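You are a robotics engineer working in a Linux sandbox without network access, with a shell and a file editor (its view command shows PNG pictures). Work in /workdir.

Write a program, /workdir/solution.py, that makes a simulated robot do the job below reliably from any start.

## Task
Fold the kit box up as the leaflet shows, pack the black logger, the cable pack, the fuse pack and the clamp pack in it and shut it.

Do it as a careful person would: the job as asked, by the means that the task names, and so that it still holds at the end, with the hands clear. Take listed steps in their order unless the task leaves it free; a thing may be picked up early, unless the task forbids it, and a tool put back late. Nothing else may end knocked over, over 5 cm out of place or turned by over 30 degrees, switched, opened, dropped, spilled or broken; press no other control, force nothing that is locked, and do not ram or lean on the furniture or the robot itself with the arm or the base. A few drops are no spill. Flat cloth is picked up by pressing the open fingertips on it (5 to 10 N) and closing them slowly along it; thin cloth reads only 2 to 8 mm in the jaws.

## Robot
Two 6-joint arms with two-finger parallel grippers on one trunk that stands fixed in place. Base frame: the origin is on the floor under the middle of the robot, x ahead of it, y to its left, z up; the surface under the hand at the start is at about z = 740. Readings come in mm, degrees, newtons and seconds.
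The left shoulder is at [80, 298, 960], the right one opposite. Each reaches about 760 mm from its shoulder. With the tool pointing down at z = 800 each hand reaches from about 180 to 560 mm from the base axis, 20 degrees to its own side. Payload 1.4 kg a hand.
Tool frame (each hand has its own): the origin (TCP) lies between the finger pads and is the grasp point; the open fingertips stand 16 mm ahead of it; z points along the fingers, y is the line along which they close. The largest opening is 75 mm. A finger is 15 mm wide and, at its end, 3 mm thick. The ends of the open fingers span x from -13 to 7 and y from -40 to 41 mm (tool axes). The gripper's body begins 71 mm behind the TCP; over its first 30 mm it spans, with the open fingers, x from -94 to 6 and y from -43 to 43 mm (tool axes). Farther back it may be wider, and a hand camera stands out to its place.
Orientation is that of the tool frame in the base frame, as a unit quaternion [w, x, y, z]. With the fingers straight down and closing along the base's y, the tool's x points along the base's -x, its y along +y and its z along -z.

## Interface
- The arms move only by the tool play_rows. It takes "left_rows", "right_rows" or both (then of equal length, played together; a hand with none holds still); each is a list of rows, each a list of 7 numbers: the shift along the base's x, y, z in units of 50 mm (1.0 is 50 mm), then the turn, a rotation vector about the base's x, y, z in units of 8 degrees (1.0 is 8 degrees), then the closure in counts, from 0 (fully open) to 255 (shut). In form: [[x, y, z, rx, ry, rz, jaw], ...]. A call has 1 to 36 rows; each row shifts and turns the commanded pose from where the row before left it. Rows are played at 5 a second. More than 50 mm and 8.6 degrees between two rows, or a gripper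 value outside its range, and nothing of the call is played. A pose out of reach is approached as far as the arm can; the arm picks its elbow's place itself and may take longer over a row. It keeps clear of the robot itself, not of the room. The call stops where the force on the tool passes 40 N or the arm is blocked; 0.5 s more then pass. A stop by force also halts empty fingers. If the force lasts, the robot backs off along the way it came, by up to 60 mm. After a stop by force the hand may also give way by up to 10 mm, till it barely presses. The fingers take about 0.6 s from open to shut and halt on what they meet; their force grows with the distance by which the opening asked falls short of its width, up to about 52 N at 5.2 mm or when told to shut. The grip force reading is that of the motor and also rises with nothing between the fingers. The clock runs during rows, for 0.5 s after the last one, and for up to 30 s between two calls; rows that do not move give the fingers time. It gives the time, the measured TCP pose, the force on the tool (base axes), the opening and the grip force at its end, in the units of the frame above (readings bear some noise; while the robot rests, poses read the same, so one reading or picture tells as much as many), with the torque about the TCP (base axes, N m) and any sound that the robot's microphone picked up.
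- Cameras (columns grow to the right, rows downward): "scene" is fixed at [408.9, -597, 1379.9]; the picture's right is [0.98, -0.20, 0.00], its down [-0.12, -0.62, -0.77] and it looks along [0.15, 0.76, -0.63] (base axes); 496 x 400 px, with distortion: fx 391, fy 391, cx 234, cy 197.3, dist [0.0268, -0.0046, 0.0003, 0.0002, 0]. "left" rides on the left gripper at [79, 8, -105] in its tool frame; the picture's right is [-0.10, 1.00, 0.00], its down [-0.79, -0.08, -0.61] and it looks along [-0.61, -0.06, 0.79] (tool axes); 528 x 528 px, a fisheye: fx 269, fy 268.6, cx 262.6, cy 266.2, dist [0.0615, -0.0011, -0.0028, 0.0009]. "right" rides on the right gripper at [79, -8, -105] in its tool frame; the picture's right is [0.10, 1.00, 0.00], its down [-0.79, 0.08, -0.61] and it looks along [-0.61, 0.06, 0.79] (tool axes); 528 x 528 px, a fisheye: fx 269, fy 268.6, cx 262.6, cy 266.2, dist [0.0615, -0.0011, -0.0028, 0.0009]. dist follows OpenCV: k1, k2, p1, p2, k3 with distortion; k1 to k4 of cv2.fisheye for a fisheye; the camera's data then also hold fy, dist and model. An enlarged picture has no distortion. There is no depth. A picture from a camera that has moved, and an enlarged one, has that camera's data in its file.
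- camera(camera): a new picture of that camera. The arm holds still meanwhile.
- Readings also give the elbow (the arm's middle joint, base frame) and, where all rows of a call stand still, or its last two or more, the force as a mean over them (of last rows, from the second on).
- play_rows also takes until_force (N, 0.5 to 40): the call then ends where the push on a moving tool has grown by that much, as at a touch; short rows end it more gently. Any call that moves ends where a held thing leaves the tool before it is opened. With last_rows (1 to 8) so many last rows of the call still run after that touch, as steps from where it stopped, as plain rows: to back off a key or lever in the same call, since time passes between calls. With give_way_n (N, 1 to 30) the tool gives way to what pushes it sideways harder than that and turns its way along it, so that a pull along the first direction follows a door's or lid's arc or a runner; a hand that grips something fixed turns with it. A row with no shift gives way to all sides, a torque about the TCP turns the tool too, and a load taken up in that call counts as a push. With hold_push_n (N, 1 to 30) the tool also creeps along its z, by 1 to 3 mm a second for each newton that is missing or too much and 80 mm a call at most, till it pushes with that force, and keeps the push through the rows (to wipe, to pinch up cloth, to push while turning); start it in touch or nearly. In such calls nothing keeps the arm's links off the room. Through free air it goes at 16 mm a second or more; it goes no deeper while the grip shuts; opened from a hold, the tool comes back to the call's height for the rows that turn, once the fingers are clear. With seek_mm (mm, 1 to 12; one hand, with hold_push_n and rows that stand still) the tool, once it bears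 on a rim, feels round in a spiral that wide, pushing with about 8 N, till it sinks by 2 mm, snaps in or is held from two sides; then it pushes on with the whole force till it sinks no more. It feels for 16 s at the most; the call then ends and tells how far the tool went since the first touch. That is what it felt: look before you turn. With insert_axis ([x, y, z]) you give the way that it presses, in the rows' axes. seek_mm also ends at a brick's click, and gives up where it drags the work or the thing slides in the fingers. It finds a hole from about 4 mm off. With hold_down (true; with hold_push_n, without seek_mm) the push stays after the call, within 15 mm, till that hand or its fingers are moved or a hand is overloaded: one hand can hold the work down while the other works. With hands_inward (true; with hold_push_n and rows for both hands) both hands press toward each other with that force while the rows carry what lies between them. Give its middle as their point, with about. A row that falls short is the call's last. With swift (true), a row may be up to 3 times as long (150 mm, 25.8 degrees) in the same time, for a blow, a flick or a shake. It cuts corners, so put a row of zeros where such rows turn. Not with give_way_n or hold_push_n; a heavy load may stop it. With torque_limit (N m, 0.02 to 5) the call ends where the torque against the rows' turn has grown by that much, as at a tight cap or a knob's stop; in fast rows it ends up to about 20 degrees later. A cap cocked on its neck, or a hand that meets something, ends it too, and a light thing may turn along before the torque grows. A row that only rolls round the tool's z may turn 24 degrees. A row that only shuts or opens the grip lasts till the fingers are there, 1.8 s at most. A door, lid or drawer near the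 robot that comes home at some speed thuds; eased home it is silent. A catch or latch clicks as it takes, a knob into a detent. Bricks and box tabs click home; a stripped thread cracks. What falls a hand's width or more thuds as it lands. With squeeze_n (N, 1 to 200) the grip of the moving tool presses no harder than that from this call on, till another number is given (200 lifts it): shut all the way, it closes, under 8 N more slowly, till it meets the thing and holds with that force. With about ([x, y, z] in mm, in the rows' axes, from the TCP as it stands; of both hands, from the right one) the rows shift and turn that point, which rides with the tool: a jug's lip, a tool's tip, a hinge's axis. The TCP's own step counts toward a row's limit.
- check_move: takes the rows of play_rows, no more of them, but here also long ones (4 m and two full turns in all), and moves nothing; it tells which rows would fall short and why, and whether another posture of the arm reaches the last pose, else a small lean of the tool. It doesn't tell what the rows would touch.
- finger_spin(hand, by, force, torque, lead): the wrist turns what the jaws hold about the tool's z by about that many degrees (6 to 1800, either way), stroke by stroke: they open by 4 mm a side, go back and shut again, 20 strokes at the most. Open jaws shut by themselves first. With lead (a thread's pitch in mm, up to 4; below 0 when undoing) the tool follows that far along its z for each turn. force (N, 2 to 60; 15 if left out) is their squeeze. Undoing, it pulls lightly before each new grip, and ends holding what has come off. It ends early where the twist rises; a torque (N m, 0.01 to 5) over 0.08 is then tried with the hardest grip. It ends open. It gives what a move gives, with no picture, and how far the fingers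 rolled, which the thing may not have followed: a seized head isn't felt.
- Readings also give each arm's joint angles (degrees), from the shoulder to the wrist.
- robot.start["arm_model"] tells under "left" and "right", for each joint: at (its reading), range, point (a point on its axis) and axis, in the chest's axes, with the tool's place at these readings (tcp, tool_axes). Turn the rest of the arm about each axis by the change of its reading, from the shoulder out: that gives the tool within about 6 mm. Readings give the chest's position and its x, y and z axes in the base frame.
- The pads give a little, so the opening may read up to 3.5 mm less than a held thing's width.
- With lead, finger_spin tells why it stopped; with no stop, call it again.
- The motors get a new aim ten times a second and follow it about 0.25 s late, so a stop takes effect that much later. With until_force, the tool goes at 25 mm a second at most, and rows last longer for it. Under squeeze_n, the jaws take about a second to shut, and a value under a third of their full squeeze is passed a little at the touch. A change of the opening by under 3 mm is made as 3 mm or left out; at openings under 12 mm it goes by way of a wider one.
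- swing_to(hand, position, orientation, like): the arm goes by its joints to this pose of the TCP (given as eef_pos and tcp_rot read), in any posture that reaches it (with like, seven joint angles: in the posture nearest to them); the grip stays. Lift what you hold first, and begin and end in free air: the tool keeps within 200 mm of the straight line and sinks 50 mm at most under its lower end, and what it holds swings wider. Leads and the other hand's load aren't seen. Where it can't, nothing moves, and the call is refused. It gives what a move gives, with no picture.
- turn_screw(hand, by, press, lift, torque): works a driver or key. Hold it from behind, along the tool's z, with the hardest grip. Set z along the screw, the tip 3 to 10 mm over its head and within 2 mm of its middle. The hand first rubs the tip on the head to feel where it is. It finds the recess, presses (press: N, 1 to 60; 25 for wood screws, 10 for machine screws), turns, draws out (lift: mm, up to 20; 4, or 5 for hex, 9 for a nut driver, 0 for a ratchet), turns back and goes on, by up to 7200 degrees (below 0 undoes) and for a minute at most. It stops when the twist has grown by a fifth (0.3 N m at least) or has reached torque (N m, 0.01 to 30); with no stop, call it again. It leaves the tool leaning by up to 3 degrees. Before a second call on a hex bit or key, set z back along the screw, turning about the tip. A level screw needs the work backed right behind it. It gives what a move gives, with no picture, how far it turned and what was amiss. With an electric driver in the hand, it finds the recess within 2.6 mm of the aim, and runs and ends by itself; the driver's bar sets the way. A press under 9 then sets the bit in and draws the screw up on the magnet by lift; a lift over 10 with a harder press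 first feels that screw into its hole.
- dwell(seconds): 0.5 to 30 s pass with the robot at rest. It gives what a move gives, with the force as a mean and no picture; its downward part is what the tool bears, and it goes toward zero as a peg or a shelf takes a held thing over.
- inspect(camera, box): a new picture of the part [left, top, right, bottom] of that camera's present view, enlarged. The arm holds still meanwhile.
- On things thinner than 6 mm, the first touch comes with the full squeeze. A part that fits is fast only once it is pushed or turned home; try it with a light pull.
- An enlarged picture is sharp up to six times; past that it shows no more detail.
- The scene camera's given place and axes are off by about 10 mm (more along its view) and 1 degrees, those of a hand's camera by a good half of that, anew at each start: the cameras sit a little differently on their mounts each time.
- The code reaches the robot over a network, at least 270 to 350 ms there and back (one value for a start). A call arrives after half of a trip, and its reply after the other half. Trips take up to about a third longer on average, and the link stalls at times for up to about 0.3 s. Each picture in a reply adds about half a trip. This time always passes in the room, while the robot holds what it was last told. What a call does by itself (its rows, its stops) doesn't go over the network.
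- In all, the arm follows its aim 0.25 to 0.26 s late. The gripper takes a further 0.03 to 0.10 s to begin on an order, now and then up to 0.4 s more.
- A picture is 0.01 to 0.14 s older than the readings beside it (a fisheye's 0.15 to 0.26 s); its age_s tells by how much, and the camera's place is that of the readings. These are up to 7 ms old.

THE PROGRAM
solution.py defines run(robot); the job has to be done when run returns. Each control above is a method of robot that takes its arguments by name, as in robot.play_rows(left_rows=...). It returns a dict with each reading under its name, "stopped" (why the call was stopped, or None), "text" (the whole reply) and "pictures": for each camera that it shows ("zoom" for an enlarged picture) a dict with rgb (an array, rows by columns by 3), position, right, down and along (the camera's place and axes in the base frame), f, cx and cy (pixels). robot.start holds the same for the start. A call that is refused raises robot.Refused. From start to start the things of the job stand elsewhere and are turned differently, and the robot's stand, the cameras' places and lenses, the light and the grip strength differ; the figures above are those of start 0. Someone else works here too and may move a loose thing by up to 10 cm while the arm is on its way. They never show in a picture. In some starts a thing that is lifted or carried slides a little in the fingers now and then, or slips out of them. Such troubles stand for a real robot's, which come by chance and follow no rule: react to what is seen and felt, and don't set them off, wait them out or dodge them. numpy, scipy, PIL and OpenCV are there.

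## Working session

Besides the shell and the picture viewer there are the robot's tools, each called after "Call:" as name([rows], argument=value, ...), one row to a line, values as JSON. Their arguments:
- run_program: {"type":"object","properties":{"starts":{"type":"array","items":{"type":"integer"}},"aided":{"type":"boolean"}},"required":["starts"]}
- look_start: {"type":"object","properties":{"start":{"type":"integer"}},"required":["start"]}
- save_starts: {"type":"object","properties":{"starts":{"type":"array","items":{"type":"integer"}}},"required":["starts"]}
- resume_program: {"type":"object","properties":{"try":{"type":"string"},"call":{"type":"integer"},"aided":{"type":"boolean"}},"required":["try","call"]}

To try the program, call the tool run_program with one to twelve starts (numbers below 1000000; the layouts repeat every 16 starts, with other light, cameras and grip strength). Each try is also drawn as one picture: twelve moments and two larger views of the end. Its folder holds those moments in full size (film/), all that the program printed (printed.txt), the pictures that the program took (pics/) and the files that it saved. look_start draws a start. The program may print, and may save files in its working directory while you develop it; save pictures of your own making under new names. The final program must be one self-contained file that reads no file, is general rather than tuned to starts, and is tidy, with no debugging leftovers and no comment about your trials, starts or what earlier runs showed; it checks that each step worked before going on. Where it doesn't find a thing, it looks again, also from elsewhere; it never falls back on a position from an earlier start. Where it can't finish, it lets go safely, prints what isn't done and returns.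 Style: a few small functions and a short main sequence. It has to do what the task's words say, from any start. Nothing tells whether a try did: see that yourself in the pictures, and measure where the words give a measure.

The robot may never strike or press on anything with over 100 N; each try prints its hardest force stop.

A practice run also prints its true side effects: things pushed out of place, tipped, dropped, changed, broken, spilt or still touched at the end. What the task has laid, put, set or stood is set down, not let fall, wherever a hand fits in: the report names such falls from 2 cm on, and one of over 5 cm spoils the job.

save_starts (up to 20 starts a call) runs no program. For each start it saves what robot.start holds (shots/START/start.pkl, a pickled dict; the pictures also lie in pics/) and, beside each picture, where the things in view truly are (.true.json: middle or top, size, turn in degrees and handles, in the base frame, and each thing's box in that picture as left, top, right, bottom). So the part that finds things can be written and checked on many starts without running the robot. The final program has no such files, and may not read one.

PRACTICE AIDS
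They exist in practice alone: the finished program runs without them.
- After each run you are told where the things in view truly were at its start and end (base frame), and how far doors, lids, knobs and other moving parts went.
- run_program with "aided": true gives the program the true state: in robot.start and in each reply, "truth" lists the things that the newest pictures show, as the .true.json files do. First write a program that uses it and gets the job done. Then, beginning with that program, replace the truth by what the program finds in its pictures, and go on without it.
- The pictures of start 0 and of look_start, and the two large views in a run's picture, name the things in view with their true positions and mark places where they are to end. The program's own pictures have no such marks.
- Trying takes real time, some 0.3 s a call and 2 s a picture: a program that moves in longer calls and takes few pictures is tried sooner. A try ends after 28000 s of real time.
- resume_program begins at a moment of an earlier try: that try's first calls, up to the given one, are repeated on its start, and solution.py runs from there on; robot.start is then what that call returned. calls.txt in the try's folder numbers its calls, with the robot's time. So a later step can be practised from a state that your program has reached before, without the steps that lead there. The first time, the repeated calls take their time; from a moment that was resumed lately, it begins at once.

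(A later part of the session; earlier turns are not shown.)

```bash
cd /workdir && ls && wc -l core.py box.py cal.py act.py fold.py dbg.py && cat core.py
```

```text
a1.py
a10.py
a11.py
a12.py
a13.py
a14.py
a15.py
a16.py
a17.py
a18.py
a19.py
a2.py
a3.py
a4.py
a5.py
a6.py
a7.py
a8.py
a9.py
act.py
act_v1.py
box.py
cal.pkl
cal.py
core.py
core_old.py
dbg.py
e1.py
e10.py
e11.py
e12.py
e13.py
e14.py
e15.py
e16.py
e17.py
e18.py
e19.py
e2.py
e20.py
e21.py
e22.py
e23.py
e24.py
e25.py
e26.py
e27.py
e28.py
e29.py
e3.py
e30.py
e31.py
e32.py
e33.py
e34.py
e35.py
e36.py
e37.py
e38.py
e39.py
e4.py
e40.py
e41.py
e42.py
e43.py
e44.py
e45.py
e5.py
e6.py
e7.py
e8.py
e9.py
fold.py
fold_v1.py
fold_v2.py
kin.py
lay.py
lib0.py
mk.py
mont.py
off.py
pics
pinch_old.py
runs
shots
solution.py
start0
v
vis0.py
  330 core.py
  211 box.py
   87 cal.py
   93 act.py
  319 fold.py
  110 dbg.py
 1150 total
import cv2
import numpy as np
from scipy.ndimage import map_coordinates
from scipy.spatial.transform import Rotation

TABLE = 740.0
HANDS = ("left", "right")
X, Y, Z = np.eye(3)
DOWN = np.diag([-1.0, 1.0, -1.0])
TIP = 16.0
OPEN = 75.0


class Trouble(Exception):
    """A step could not be done."""


# ---------------------------------------------------------------- geometry

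def vec(*v):
    return np.array(v, float)


def unit(v):
    return np.asarray(v, float) / np.linalg.norm(v)


def sin(a):
    return np.sin(np.radians(a))


def cos(a):
    return np.cos(np.radians(a))


def rot(v):
    """Rotation matrix of a rotation vector in degrees."""
    return cv2.Rodrigues(np.radians(np.asarray(v, float)))[0]


def rotvec(R):
    return np.degrees(cv2.Rodrigues(np.ascontiguousarray(R))[0].ravel())


def frame(p=(0, 0, 0), R=np.eye(3)):
    T = np.eye(4)
    T[:3, :3], T[:3, 3] = R, p
    return T


def inverse(T):
    return frame(-T[:3, :3].T @ T[:3, 3], T[:3, :3].T)


def apply(T, P):
    return np.asarray(P, float) @ T[:3, :3].T + T[:3, 3]


def turn_about(point, v):
    R = rot(v)
    return frame(point - R @ point, R)


def nudge(x):
    return frame(x[:3], rot(x[3:6]))


def gap(A, B):
    """Shift and turn that take frame A to frame B."""
    return np.r_[B[:3, 3] - A[:3, 3], rotvec(B[:3, :3] @ A[:3, :3].T)]


def blend(A, B, t):
    d = gap(A, B) * t
    return frame(A[:3, 3] + d[:3], rot(d[3:]) @ A[:3, :3])


def tool(point, along, camera_side, at=(0, 0, 0)):
    """Fingertip frame that points `along` and has its own point `at` on `point`."""
    z = unit(along)
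    x = unit(camera_side - z * (z @ camera_side))
    R = np.c_[x, np.cross(z, x), z]
    return frame(point - R @ np.asarray(at, float), R)


def minimise(misses, x):
    """Least squares that gives little weight to misses of more than a few units."""
    for scale in (100, 10, 3):
        r = misses(x)
        J = np.stack([misses(x + 0.02 * e) - r for e in np.eye(len(x))], 1) / 0.02
        step = np.zeros(len(x))
        for _ in range(5):
            w = 1 / (1 + ((r + J @ step) / scale) ** 2)
            step = -np.linalg.solve(J.T @ (J * w[:, None]), J.T @ (w * r))
        x = x + step
    return x


# ---------------------------------------------------------------- arms

class Arm:
    """Kinematics of one arm. All its frames have their origin between the fingertips."""

    SLIP = vec(0.47, 0.6, 1.0, 1.2, 1.05, 0.8)
    SAG = vec(0, 0.3, 0, 0.1, 0, 0)
    STIFF = np.radians(vec(88, 88, 88, 16, 16, 16))
    PLAY = 0.11

    def __init__(self, name, start):
        model, chest = start["arm_model"][name], vec(*start["chest position"])
        used = [0, 1, 3, 4, 5, 6]
        self.name = name
        self.home = np.array(model["at"])[used]
        self.limits = np.array(model["range"])[used] + [2.5, -2.5]
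        self.points = np.array(model["point"])[used] + chest
        self.axes = np.array([unit(model["axis"][j]) for j in used])
        axes = np.array(model["tool_axes"])
        self.rest = tool(chest + model["tcp"], axes[2], axes[0], (0, 0, -TIP))
        self.offsets = np.zeros(6)
        self.push = np.zeros(3)
        self.read(start)
        self.aim = self.q.copy()
        self.jaw = self.width
        self.mount = inverse(self.forward(self.q)) @ camera_frame(start["pictures"][name])

    def read(self, reply):
        self.q = np.array(reply[self.name + "_joint angles"])[[0, 1, 3, 4, 5, 6]]
        self.width = reply[self.name + "_gripper_width"]
        self.force = vec(*reply[self.name + "_contact_force"])

    def chain(self, q):
        T, points, axes = np.eye(4), [], []
        for point, axis, angle in zip(self.points, self.axes, q - self.home):
            points.append(apply(T, point))
            axes.append(T[:3, :3] @ axis)
            T = T @ turn_about(point, axis * angle)
        return T @ self.rest, np.array(points), np.array(axes)

    def forward(self, q):
        return self.chain(q)[0]

    def jacobian(self, q):
        T, points, axes = self.chain(q)
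        return T, np.vstack([np.radians(np.cross(axes, T[:3, 3] - points)).T, axes.T])

    def lead(self):
        """How much of each joint's friction its command takes up, and which way."""
        return np.clip((self.aim + self.SAG - self.q) / self.friction(self.q), -1, 1)

    def link_angles(self):
        """Joint angles of the links: the readings less the play in the gears."""
        return self.q - self.PLAY * self.lead()

    def pose(self):
        return self.forward(self.link_angles() + self.offsets)

    def place(self):
        """Where the hand is, or where it was sent if it is pressing and so bent."""
        return self.forward(self.plan + self.offsets) if self.push.any() else self.pose()

    def solve(self, T, q):
        """Joint readings near q that put the fingertips at T, and the miss in mm."""
        weight = vec(1, 1, 1, 2, 2, 2)
        for _ in range(40):
            now, J = self.jacobian(q + self.offsets)
            miss, J = gap(now, T) * weight, J * weight[:, None]
            stuck = np.zeros(6, bool)
            for _ in range(2):
                K = J * ~stuck
                step = np.linalg.solve(K.T @ K + 0.02 * np.eye(6), K.T @ miss)
                stuck = ((q <= self.limits[:, 0]) & (step < 0)) | ((q >= self.limits[:, 1]) & (step > 0))
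                if not stuck.any():
                    break
            q = np.clip(q + step * min(1, 15 / max(abs(step).max(), 1e-9)), *self.limits.T)
            if abs(step).max() < 0.02:
                break
        return q, np.linalg.norm(gap(self.forward(q + self.offsets), T) * weight)

    def posture(self, T):
        """Joint readings for T, found from the usual elbow-up posture."""
        d = T[:3, 3] - self.points[0]
        swing = np.degrees(np.arctan2(d[1], d[0])) * self.axes[0, 2]
        return self.solve(T, vec(swing, 35, 85, 55, 90, 0))

    def path(self, stops, step, turn):
        """Joint readings, jaw opening and push for each row along the stops.

        A hand that is pressing goes on from where it was sent, since its links are bent."""
        if not self.push.any():
            self.plan = self.q
            self.way = self.lead()
        q, T, jaw, push = self.plan, self.forward(self.plan + self.offsets), self.jaw, self.push
        rows = []
        for stop in stops:
            d = gap(T, stop.pose)
            n = max(1, int(np.ceil(max(np.linalg.norm(d[:3]) / step, np.linalg.norm(d[3:]) / turn))))
            q0, q1 = q, self.posture(stop.pose)[0] if stop.free else None
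            jaw0, jaw = jaw, jaw if stop.jaw is None else stop.jaw
            if stop.free:
                n = max(n, int(abs(q1 - q0).max() / 7) + 1)
            for t in np.arange(1, n + 1) / n:
                q = q0 + t * (q1 - q0) if stop.free else self.solve(blend(T, stop.pose, t), q)[0]
                rows.append((q, jaw0 + t * (jaw - jaw0), push + t * (stop.push - push)))
            T, push = stop.pose, stop.push
        self.push = push
        return rows

    def friction(self, q):
        """How far each joint's command has to lead it. The shoulder's friction grows with the reach."""
        points = self.chain(q)[1]
        return self.SLIP + vec(0, np.linalg.norm((points[4] - points[1])[:2]) / 330, 0, 0, 0, 0)

    def aims(self, path):
        """Joint commands that lead the wanted angles by the joints' friction and load."""
        out = []
        for q, jaw, push in path:
            moving = abs(q - self.plan) > 0.1
            self.way = np.where(moving, np.sign(q - self.plan), self.way * 0.7)
            self.plan = np.where(moving, q, self.plan)
            torque = np.degrees(self.jacobian(q)[1][:3].T @ push) / 1000
            lead = np.where(moving | (abs(torque) < 0.02), self.way, np.tanh(torque / self.STIFF))
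            out.append((q - self.SAG + lead * self.friction(q) + torque / self.STIFF, jaw))
        return out

    def rows(self, aims):
        """Rows for play_rows, split where one would be too long."""
        tcp, out = frame((0, 0, -TIP)), []
        for q, jaw in aims:
            d = gap(self.forward(self.aim) @ tcp, self.forward(q) @ tcp)
            n = int(max(np.linalg.norm(d[:3]) / 49, np.linalg.norm(d[3:]) / 8.4)) + 1
            counts = float(np.clip(255 * (1 - jaw / OPEN), 0, 255))
            out.append([[*map(float, d / n / [50, 50, 50, 8, 8, 8]), counts]] * n)
            self.aim, self.jaw = q, jaw
        return out


class Stop:
    """A place on a hand's way: its frame, jaw opening and the force that it exerts there."""

    def __init__(self, pose, jaw=None, push=(0, 0, 0), free=False):
        self.pose, self.jaw, self.push, self.free = pose, jaw, np.asarray(push, float), free


class Body:
    """Both arms and the calls that move them."""

    def __init__(self, robot):
        self.robot = robot
        self.arms = {h: Arm(h, robot.start) for h in HANDS}
        self.reply = robot.start

    def play(self, aims, **options):
        count = max(len(a) for a in aims.values())
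        groups = {h: self.arms[h].rows(a + a[-1:] * (count - len(a))) for h, a in aims.items()}
        rows = {h: [] for h in aims}
        for i in range(count):
            n = max(len(g[i]) for g in groups.values())
            for h, g in groups.items():
                rows[h] += [[v * len(g[i]) / n for v in g[i][0][:6]] + g[i][0][6:]] * n
        total = len(next(iter(rows.values())))
        for i in range(0, total, 36):
            self.reply = self.robot.play_rows(**{h + "_rows": r[i:i + 36] for h, r in rows.items()}, **options)
            for arm in self.arms.values():
                arm.read(self.reply)
            if self.reply["stopped"] or "out of reach" in self.reply["text"]:
                why = self.reply["stopped"] or "a pose was out of reach"
                for hand in HANDS:
                    self.resync(hand)
                raise Trouble(why)

    def move(self, ways, step=30, turn=6, rest=1, **options):
        """Take each named hand along its stops."""
        aims = {h: self.arms[h].aims(self.arms[h].path(stops, step, turn)) for h, stops in ways.items()}
        self.play({h: a + a[-1:] * rest for h, a in aims.items()}, **options)

    def resync(self, hand):
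        """Command the pose that the hand has, so that its command is known exactly."""
        arm = self.arms[hand]
        arm.aim, arm.push, tcp = arm.q, np.zeros(3), arm.forward(arm.q) @ frame(-Z * TIP)
        self.reply = self.robot.swing_to(hand=hand, position=tcp[:3, 3].tolist(), like=self.reply[hand + "_joint angles"],
                                         orientation=np.roll(Rotation.from_matrix(tcp[:3, :3]).as_quat(), 1).tolist())
        arm.read(self.reply)

    def picture(self, hand):
        arm = self.arms[hand]
        shot = dict(self.robot.camera(camera=hand)["pictures"][hand])
        shot.update(hand=hand, q=arm.link_angles(), width=arm.width)
        return shot

    def eye(self, shot):
        """Where the hand camera stood for this picture."""
        arm = self.arms[shot["hand"]]
        return arm.forward(shot["q"] + arm.offsets) @ arm.mount


# ---------------------------------------------------------------- pictures

def camera_frame(shot):
    return tool(vec(*shot["position"]), vec(*shot["along"]), vec(*shot["right"]))


def project(shot, P):
    """Pixels of points that are given in the camera's own frame."""
    r = np.hypot(P[..., 0], P[..., 1]) + 1e-9
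    t = np.arctan2(r, P[..., 2])
    s = t * np.polyval(np.r_[np.array(shot["dist"])[::-1], 1], t * t) / r
    return np.stack([shot["cx"] + shot["f"] * P[..., 0] * s, shot["cy"] + shot["fy"] * P[..., 1] * s], -1)


def sample(image, xy):
    return map_coordinates(image, [xy[..., 1], xy[..., 0]], order=1)


def balanced(shot):
    """The picture scaled so that the table reads white."""
    rgb = shot["rgb"].astype("f4")
    level = rgb.sum(2)
    bright = rgb[level >= np.percentile(level, 80)]
    tint = (bright[:, 0] - bright[:, 2]) / bright.sum(1)
    return rgb / np.median(bright[tint <= np.percentile(tint, 30)], 0)


def top_view(shot, eye, xs, ys, height=0):
    """The picture laid out on a level plane (rows along x, columns along y), and where it is valid."""
    P = np.stack([*np.meshgrid(xs, ys, indexing="ij"), np.full((len(xs), len(ys)), TABLE + height)], -1)
    xy = project(shot, apply(inverse(eye), P)).astype("f4")
    inside = (np.hypot(*np.moveaxis(xy - [shot["cx"], shot["cy"]], -1, 0)) < 290) & (xy.min(2) > 1) & (xy.max(2) < 526)
    return cv2.remap(balanced(shot), xy[..., 0], xy[..., 1], cv2.INTER_LINEAR), inside
```

```bash
cd /workdir && cat box.py
```

```text
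# ---------------------------------------------------------------- the box

CARD = 3.0
NEAR, FAR = -1, 1


def both_halves(half):
    return half + [(-x, y) for x, y in half[::-1]]


def panel_table():
    """For each panel: its parent, the way out from its crease, the crease's distance, its outline."""
    panels = {
        "base": (None, Y, 0, both_halves([(91.4, 86.5), (91.4, -86.5)])),
        "front": ("base", Y, 86.5, both_halves([(93.1, 135.6), (93.1, 86.5)])),
        "top": ("front", Y, 135.6, both_halves([(89.2, 142.5), (93.1, 135.6)])),
        "inner": ("top", Y, 142.5, both_halves([(32, 189.9), (35, 193.2), (65, 193.2), (68, 189.9), (86.1, 189.9),
                                                (89, 142.5)])),
        "back": ("base", -Y, 86.5, both_halves([(92, -86.5), (92, -135.5)])),
        "lid": ("back", -Y, 135.5, both_halves([(88, -135.5), (88, -298.6)])),
        "flap": ("lid", -Y, 298.6, both_halves([(83.2, -298.6), (70.7, -341.2)]))}
    for s in (NEAR, FAR):
        for name, parent, out, crease, outline in (
                ("side", "base", X * s, 91.4, [(91.4, 84.3), (140.8, 84.3), (140.8, -84.3), (91.4, -84.3)]),
                ("front ear", ("side", s), Y, 83.2, [(95, 143.9), (128.8, 143.9), (139, 123.7), (139, 83.2), (95, 83.2)]),
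                ("back ear", ("side", s), -Y, 83.2,
                 [(95.3, -83.2), (139.1, -83.2), (139.1, -120.6), (129.3, -140), (95.3, -140)]),
                ("wing", "lid", X * s, 87, [(87, -142.3), (96, -144), (104, -149.7), (114.4, -162), (128.6, -186.9),
                                            (128.6, -277.5), (87, -293.8)])):
            panels[name, s] = (parent, out, crease, [(x * s, y) for x, y in outline][::s])
    return panels


PANELS = panel_table()


def rim(outline):
    """Points round an outline on both faces of the card, and a millimetre along the rim from each."""
    corners, points = np.array(outline, float), []
    for a, b in zip(corners, np.roll(corners, -1, 0)):
        n = int(np.linalg.norm(b - a) / 7) + 1
        points += [(p, p + unit(b - a)) for p in a + np.outer((np.arange(n) + 0.5) / n, b - a)]
    points = np.array(points)
    return np.stack([np.dstack([points, np.full(points.shape[:2], z)]) for z in (0, CARD)], 1)


RIMS = {name: rim(panel[3]) for name, panel in PANELS.items()}
CUTS = np.cumsum([len(r) for r in RIMS.values()])[:-1]


class Box:
    """Where the box stands and how far each crease is bent.

    Its own x runs away from the robot and its y toward the front wall. Points are named by
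    where they lie on the flat blank."""

    def __init__(self, pose, angles=None):
        self.pose = pose
        self.angles = dict(angles or dict.fromkeys(PANELS, 0.0))

    def bent(self, angles):
        return Box(self.pose, {**self.angles, **angles})

    def frames(self):
        frames = {None: self.pose}
        for name, (parent, out, crease, _) in PANELS.items():
            axis = vec(out[1], -out[0], 0)
            frames[name] = frames[parent] @ turn_about(out * crease + Z * CARD / 2, axis * self.angles[name])
        return frames

    def at(self, x, y, z, panel="base"):
        return apply(self.frames()[panel], (x, y, z))

    def way(self, x, y, z, panel="base"):
        return self.frames()[panel][:3, :3] @ vec(x, y, z)

    def rims(self):
        frames = self.frames()
        return np.concatenate([apply(frames[name], RIMS[name]) for name in PANELS])

    def changed(self, x, creases):
        return Box(self.pose @ nudge(x), {**self.angles, **{c: self.angles[c] + d for c, d in zip(creases, x[6:])}})


def silhouette(pixels, shape, scale=1.0):
    mask = np.zeros(shape, "u1")
    for part in np.split(np.round(pixels[:, :, 0] * scale * 8).astype("i4"), CUTS):
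        for face in (0, 1):
            cv2.fillPoly(mask, [np.ascontiguousarray(part[:, face])], 1, shift=3)
    return mask


def in_lens(shot, xy):
    return (np.hypot(xy[..., 0] - shot["cx"], xy[..., 1] - shot["cy"]) < 288) & (xy.min(-1) > 1) & (xy.max(-1) < 526)


def card_votes(rgb):
    """1 for bare card, -1 for what is plainly something else, 0 where it is too dark to tell."""
    red, green, blue = np.moveaxis(rgb, -1, 0)
    brown = ((red - blue) > 0.11 * rgb.sum(-1)) & (red > green) & (blue > 0.3 * red)
    return np.where(brown, 1.0, -1.0).astype("f4") * (rgb.max(-1) > 0.33)


def overlap(shot, eye, box):
    """How well the model covers the card in a picture."""
    if "votes" not in shot:
        shot["votes"] = cv2.resize(card_votes(balanced(shot)), None, fx=0.5, fy=0.5, interpolation=cv2.INTER_AREA)
    pixels = project(shot, apply(inverse(eye), box.rims())) - 0.5
    return float((silhouette(pixels, shot["votes"].shape, 0.5) * shot["votes"]).sum())


def edge_misses(shot, pixels, reach):
    """For the model's silhouette: which rim points make it, their normals, and how far off the real edge lies."""
    rgb = balanced(shot)
    brown, light = cv2.GaussianBlur(rgb[..., 0] - rgb[..., 2], (0, 0), 0.7), rgb.mean(2)
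    mask, along = silhouette(pixels, light.shape).astype("f4"), pixels[:, 0, 1] - pixels[:, 0, 0]
    out = along[:, ::-1] * [1, -1] / (np.linalg.norm(along, axis=1)[:, None] + 1e-9)
    middle = pixels[:, :, 0].mean(1)
    out *= np.sign(sample(mask, middle - 7 * out) - sample(mask, middle + 7 * out) + 1e-3)[:, None]
    i, face = np.arange(len(out)), (((pixels[:, 1, 0] - pixels[:, 0, 0]) * out).sum(1) > 0).astype(int)
    xy = pixels[i, face, 0]
    edge = in_lens(shot, xy) & (sample(mask, xy + 2 * out) + sample(mask, xy + 6 * out) < 0.5)
    edge &= (sample(mask, xy - 4 * out) > 0.5) & (np.linalg.norm(along, axis=1) > 0.15)
    s = np.arange(-reach - 4, reach + 4.1, 0.5)
    line = xy[:, None] + s[:, None] * out[:, None]
    profile = sample(brown, line)
    drop = (profile[:, 6:-10] - profile[:, 10:-6]) * (sample(light, line)[:, 16:] > 0.4)
    k = drop[:, 1:-1].argmax(1) + 1
    a, b, c = drop[i, k - 1], drop[i, k], drop[i, k + 1]
    miss = s[8:-8][k] + 0.25 * np.clip((a - c) / (a - 2 * b + c - 1e-9), -1, 1)
    use = edge & (b > 0.06)
    return (i[use], face[use], 0), out[use], miss[use], int(edge.sum())


def fit_edges(views, box, creases, doubt, reaches):
    """Fit the box's place and these creases to its edges. `doubt` is how far each may be off.

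    Gives the box, the number of rim points that met an edge and of those in view, and the covariance."""
    total, prior = np.zeros(len(doubt)), np.diag(1 / np.asarray(doubt, float) ** 2)
    for reach in np.repeat(reaches, 2):
        rims = [box.changed(x, creases).rims() for x in np.vstack([0 * total, 0.02 * np.eye(len(total))])]
        J, misses, in_view = [], [], 0
        for shot, eye in views:
            pixels = project(shot, apply(inverse(eye), np.array(rims)))
            index, out, miss, count = edge_misses(shot, pixels[0], reach)
            J.append(np.stack([((p[index] - pixels[0][index]) * out).sum(1) / 0.02 for p in pixels[1:]], 1))
            misses.append(miss)
            in_view += count
        J, misses, x = np.vstack(J), np.concatenate(misses), 0 * total
        for _ in range(6):
            w = 1 / (1 + ((misses - J @ x) * 4 / reach) ** 2) ** 2
            x = np.linalg.solve(J.T @ (J * w[:, None]) + prior, J.T @ (w * misses) - prior @ total)
        box, total = box.changed(x, creases), total + x
    good = abs(misses - J @ x) < 1.2
    return box, int(good.sum()), in_view, np.linalg.inv(J[good].T @ J[good] / 0.4 ** 2 + prior)


def search(views, box, ranges, shift):
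    """Bring the model near to what the pictures show by trying out places and angles."""
    def score(b):
        return sum(overlap(shot, eye, b) for shot, eye in views)

    expected = box.angles
    for size in (shift, shift / 2, 6, 3):
        for name, (low, high) in ranges.items():
            box = max((box.bent({name: a}) for a in np.linspace(low, high, int((high - low) / 4) + 2)),
                      key=lambda b: score(b) - 0.5 * abs(b.angles[name] - expected[name]))
        for axis in np.eye(6)[[0, 1, 5, 0, 1]] * [1, 1, 1, 1, 1, 0.35]:
            box = max((box.changed(axis * d, ()) for d in np.linspace(-size, size, 9)), key=score)
    return box


def levelled(T):
    return frame((T[0, 3], T[1, 3], TABLE), rot(Z * yaw_of(T)))


def yaw_of(T):
    return np.degrees(np.arctan2(T[1, 0], T[0, 0]))


def track(body, box, shots, ranges=None):
    """Update the box from pictures. `ranges` bounds the creases that may have moved much."""
    views, ranges = [(shot, body.eye(shot)) for shot in shots], ranges or {}
    creases = [c for c in PANELS if c in ranges or abs(box.angles[c]) > 2]
    doubt = [50, 50, 0.3, 0.1, 0.1, 20] + [10 if c in ranges else 3 for c in creases]
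    for shift in (16, 120):
        found, good, in_view, _ = fit_edges(views, search(views, box, ranges, shift), creases, doubt, (10, 6, 4))
        if good > max(25, 0.45 * in_view):
            box.pose, box.angles, box.fit = levelled(found.pose), found.angles, (good, in_view)
            return True
    box.fit = (good, in_view)
    return False


def find_blank(body, shots):
    """Rough place of the flat blank, from its brown shape on the table."""
    cell = 5
    xs, ys = np.arange(0, 900, cell), np.arange(-600, 700, cell)
    votes = np.zeros((len(xs), len(ys)), "f4")
    for shot in shots:
        rgb, inside = top_view(shot, body.eye(shot), xs, ys)
        votes += card_votes(rgb) * inside
    best = (-np.inf,)
    for yaw in range(-180, 180, 3):
        shape = silhouette(Box(frame(R=rot(Z * yaw))).rims()[..., 1::-1] / cell + 75, (151, 151))
        score = cv2.filter2D(votes, -1, shape.astype("f4"), borderType=cv2.BORDER_CONSTANT)
        i, j = np.unravel_index(score.argmax(), score.shape)
        best = max(best, (score[i, j], xs[i], ys[j], yaw))
    return Box(frame((best[1], best[2], TABLE), rot(Z * best[3])))
```

```bash
cd /workdir && cat cal.py act.py
```

```text
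# ---------------------------------------------------------------- calibration

def fingertips(shots, mount):
    """Pixels of the two open fingertips, which stay dark in all of these pictures."""
    gray = np.max([balanced(s).mean(2) for s in shots], 0)
    found = []
    for x0, y0 in project(shots[0], apply(inverse(mount), FINGERTIPS)).astype(int) - 35:
        part = gray[y0:y0 + 85, x0:x0 + 70]
        level = (np.percentile(part[-12:], 10) + np.median(part[:30])) / 2
        dark = cv2.resize(part, None, fx=4, fy=4, interpolation=cv2.INTER_CUBIC) < level
        labels = cv2.connectedComponents(dark.astype("u1"))[1]
        rows, columns = np.nonzero(labels == np.bincount(labels[-1][labels[-1] > 0]).argmax())
        found.append([x0 + (columns[rows < rows.min() + 8].mean() + 0.5) / 4 - 0.5, y0 + rows.min() / 4 - 0.5])
    return np.array(found)


FINGERTIPS = np.array([[6.5, -39.6, 0], [6.5, 39.6, 0]])


def whitening(seen, spread):
    """Weights for the miss of a camera's frame, from the spread of the blank's fit and the arm's own scatter."""
    J = np.stack([gap(np.eye(4), inverse(seen) @ nudge(0.01 * e) @ seen) for e in np.eye(6)], 1) / 0.01
    return np.linalg.cholesky(np.linalg.inv(J @ spread @ J.T + np.diag([1.0] * 3 + [0.2 ** 2] * 3))).T


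def calibrate(body, shots, blank):
    """Fit joint offsets, camera mounts and the blank's place to pictures of the blank."""
    arms = [body.arms[h] for h in HANDS]
    tips = [fingertips([s for s in shots if s["hand"] == a.name], a.mount) for a in arms]
    lens = [next(s for s in shots if s["hand"] == a.name) for a in arms]
    views = [s for s in shots if s["count"] > 60]
    whiten = [whitening(s["seen"], s["spread"]) for s in views]
    prior = np.r_[np.tile([1, 2, 2, 3, 3, 3, 6, 6, 6, 0.6, 0.6, 0.6], 2), 1e3, 1e3, 1, 1e3]

    def place(x):
        return blank @ nudge(np.r_[x[24:27], 0, 0, x[27]])

    def misses(x):
        mounts = [a.mount @ nudge(x[12 * i + 6:]) for i, a in enumerate(arms)]
        out = [x / prior]
        for i in (0, 1):
            out.append((project(lens[i], apply(inverse(mounts[i]), FINGERTIPS)) - tips[i]).ravel() / 0.4)
        for shot, W in zip(views, whiten):
            i = HANDS.index(shot["hand"])
            eye = arms[i].forward(shot["q"] + x[12 * i:12 * i + 6]) @ mounts[i]
            out.append(W @ gap(np.eye(4), inverse(place(x) @ shot["seen"]) @ eye))
        return np.concatenate(out)

    x = minimise(misses, np.zeros(28))
    left_over = misses(x)
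    for i, arm in enumerate(arms):
        arm.offsets, arm.mount = x[12 * i:12 * i + 6], arm.mount @ nudge(x[12 * i + 6:])
    return place(x), left_over


def side_of(hand):
    return 1 if hand == "left" else -1


def parked(hand):
    return tool(vec(290, 270 * side_of(hand), 950), -Z, -X)


def survey(body):
    """Look at the flat blank from several sides and calibrate both arms on it."""
    shots = [dict(body.robot.start["pictures"][h], hand=h, q=body.arms[h].q) for h in HANDS]
    box = find_blank(body, shots)
    views = [(330, 130, 130, 0, 0, 75), (400, 20, 110, 25, 15, 20), (480, 100, 130, 30, -20, -50),
             (460, 200, 100, 5, 20, 40), (330, 210, 150, -10, -20, -70), (360, 60, 90, 15, -25, -20)]
    body.move({h: [Stop(parked(h), OPEN)] for h in HANDS})
    for hand in HANDS:
        s = side_of(hand)
        for x, y, height, forward, sideways, roll in views:
            place = vec(x, y * s, TABLE + height)
            d = place - body.arms[hand].points[0]
            R = rot(Z * np.degrees(np.arctan2(d[1], d[0]))) @ rot((sideways * s, -forward, 0)) @ rot(Z * roll * s) @ DOWN
            body.move({hand: [Stop(frame(place, R), free=True)]}, step=45, turn=8, rest=2)
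            shots.append(body.picture(hand))
        body.move({hand: [Stop(parked(hand), free=True)]}, step=45, turn=8)
    for shot in shots:
        eye = body.eye(shot)
        found, shot["count"], _, shot["spread"] = fit_edges([(shot, eye)], box, (), [30] * 3 + [6] * 3, (30, 18, 10, 5, 3))
        shot["seen"] = inverse(found.pose) @ eye
    box.pose, left_over = calibrate(body, shots, box.pose)
    pickle.dump(shots, open("shots.pkl", "wb"))
    print([s["count"] for s in shots], left_over[28:36], left_over[36:].reshape(-1, 6).std(0), [a.offsets for a in body.arms.values()])
    return box


# ---------------------------------------------------------------- handling

CLEAR = 110.0


def raised(T, height):
    return frame(Z * height) @ T


def at_height(T, height):
    return raised(T, max(0, TABLE + height - T[2, 3]))


def placed(box, point, along, camera_side, at=(0, 0, 0)):
    """Fingertip frame given in the box's axes."""
    return box.pose @ tool(vec(*point), vec(*along), vec(*camera_side), at)


def way_to(body, hand, pose, jaw=None, height=CLEAR):
    """Stops that lead up, across and down to a pose."""
    now = body.arms[hand].place()
    return [Stop(at_height(now, height)), Stop(at_height(pose, height), jaw, free=True), Stop(pose)]


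def go(body, hand, pose, jaw=None, height=CLEAR):
    """Come down to a pose from above, and once more with the miss allowed for if it was large."""
    aim, stops = pose, way_to(body, hand, raised(pose, 16), jaw, height)
    for _ in range(2):
        body.move({hand: stops + [Stop(raised(aim, h)) for h in (8, 4, 1.5, 0)]}, step=40, turn=8)
        miss = gap(body.arms[hand].pose(), pose)[:3]
        if np.linalg.norm(miss) > 3.5 or VERBOSE: print('OFF', -miss, end=' ')
        if np.linalg.norm(miss) < 3.5:
            break
        aim = frame(miss.clip(-5, 5) * 0.8) @ aim
        stops = [Stop(raised(aim, 16))] * 2


VERBOSE=0
def park(body, *hands):
    body.move({h: way_to(body, h, parked(h), OPEN) for h in hands}, step=45, turn=8)


def look(body, box, hand, ranges=None, over=(10, 0)):
    """Take the hand over the box and update the box from its picture."""
    body.move({hand: way_to(body, hand, placed(box, (*over, 140), -Z, -X), OPEN)}, step=45, turn=8, rest=2)
    return track(body, box, [body.picture(hand)], ranges)


def press(body, hand, pose, force, jaw):
    """Set the fingertips down at a pose and leave them pressing there."""
    go(body, hand, raised(pose, 8), jaw)
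    body.move({hand: [Stop(pose), Stop(pose, push=-Z * force)]}, step=4, rest=2)


def lift_off(body, *hands):
    poses = {h: body.arms[h].place() for h in hands}
    body.move({h: [Stop(T), Stop(raised(T, 60))] for h, T in poses.items()})


def reaching(body, hand, point, lean):
    """Fingertip frame on a point, with the hand leaning toward its shoulder."""
    out = unit((point - body.arms[hand].points[0]) * [1, 1, 0])
    return tool(point, out * sin(lean) - Z * cos(lean), -out)


def drag(body, box, goal):
    """Slide the flat blank to a new place under the fingertips of both hands."""
    spots = {"left": (-40, 112, CARD + 1), "right": (-40, -215, CARD + 1)}

    def pose(hand, t):
        return reaching(body, hand, apply(blend(box.pose, goal, t), spots[hand]), 15)

    body.move({h: way_to(body, h, raised(pose(h, 0), 8), 0) for h in HANDS}, step=40, turn=8)
    body.move({h: [Stop(pose(h, 0)), Stop(pose(h, 0), push=-Z * 9)] for h in HANDS}, step=4)
    ways = {h: pose(h, 1)[:3, 3] - pose(h, 0)[:3, 3] for h in HANDS}
    count = int(max(np.linalg.norm(w) for w in ways.values()) / 7) + 2
    body.move({h: [Stop(pose(h, t), push=-Z * 9 + 5 * w / (np.linalg.norm(w) + 2)) for t in np.linspace(0, 1.05, count)]
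               for h, w in ways.items()}, rest=2)
    lift_off(body, *HANDS)
    box.pose = goal


def hold(body, box, hand, x, y, force=20, lean=38):
    """Keep the blank still with a hand that leans away to its own side."""
    s = side_of(hand)
    pose = placed(box, (x, y, CARD + 1), (0.1, -sin(lean) * s, -cos(lean)), Y * s, (6, 0, 0))
    go(body, hand, raised(pose, 8), 30)
    body.move({hand: [Stop(pose)] + [Stop(pose, push=-Z * force * k) for k in (0.2, 0.5, 0.8, 1)]}, step=4)
    return Stop(pose, push=-Z * force)
```

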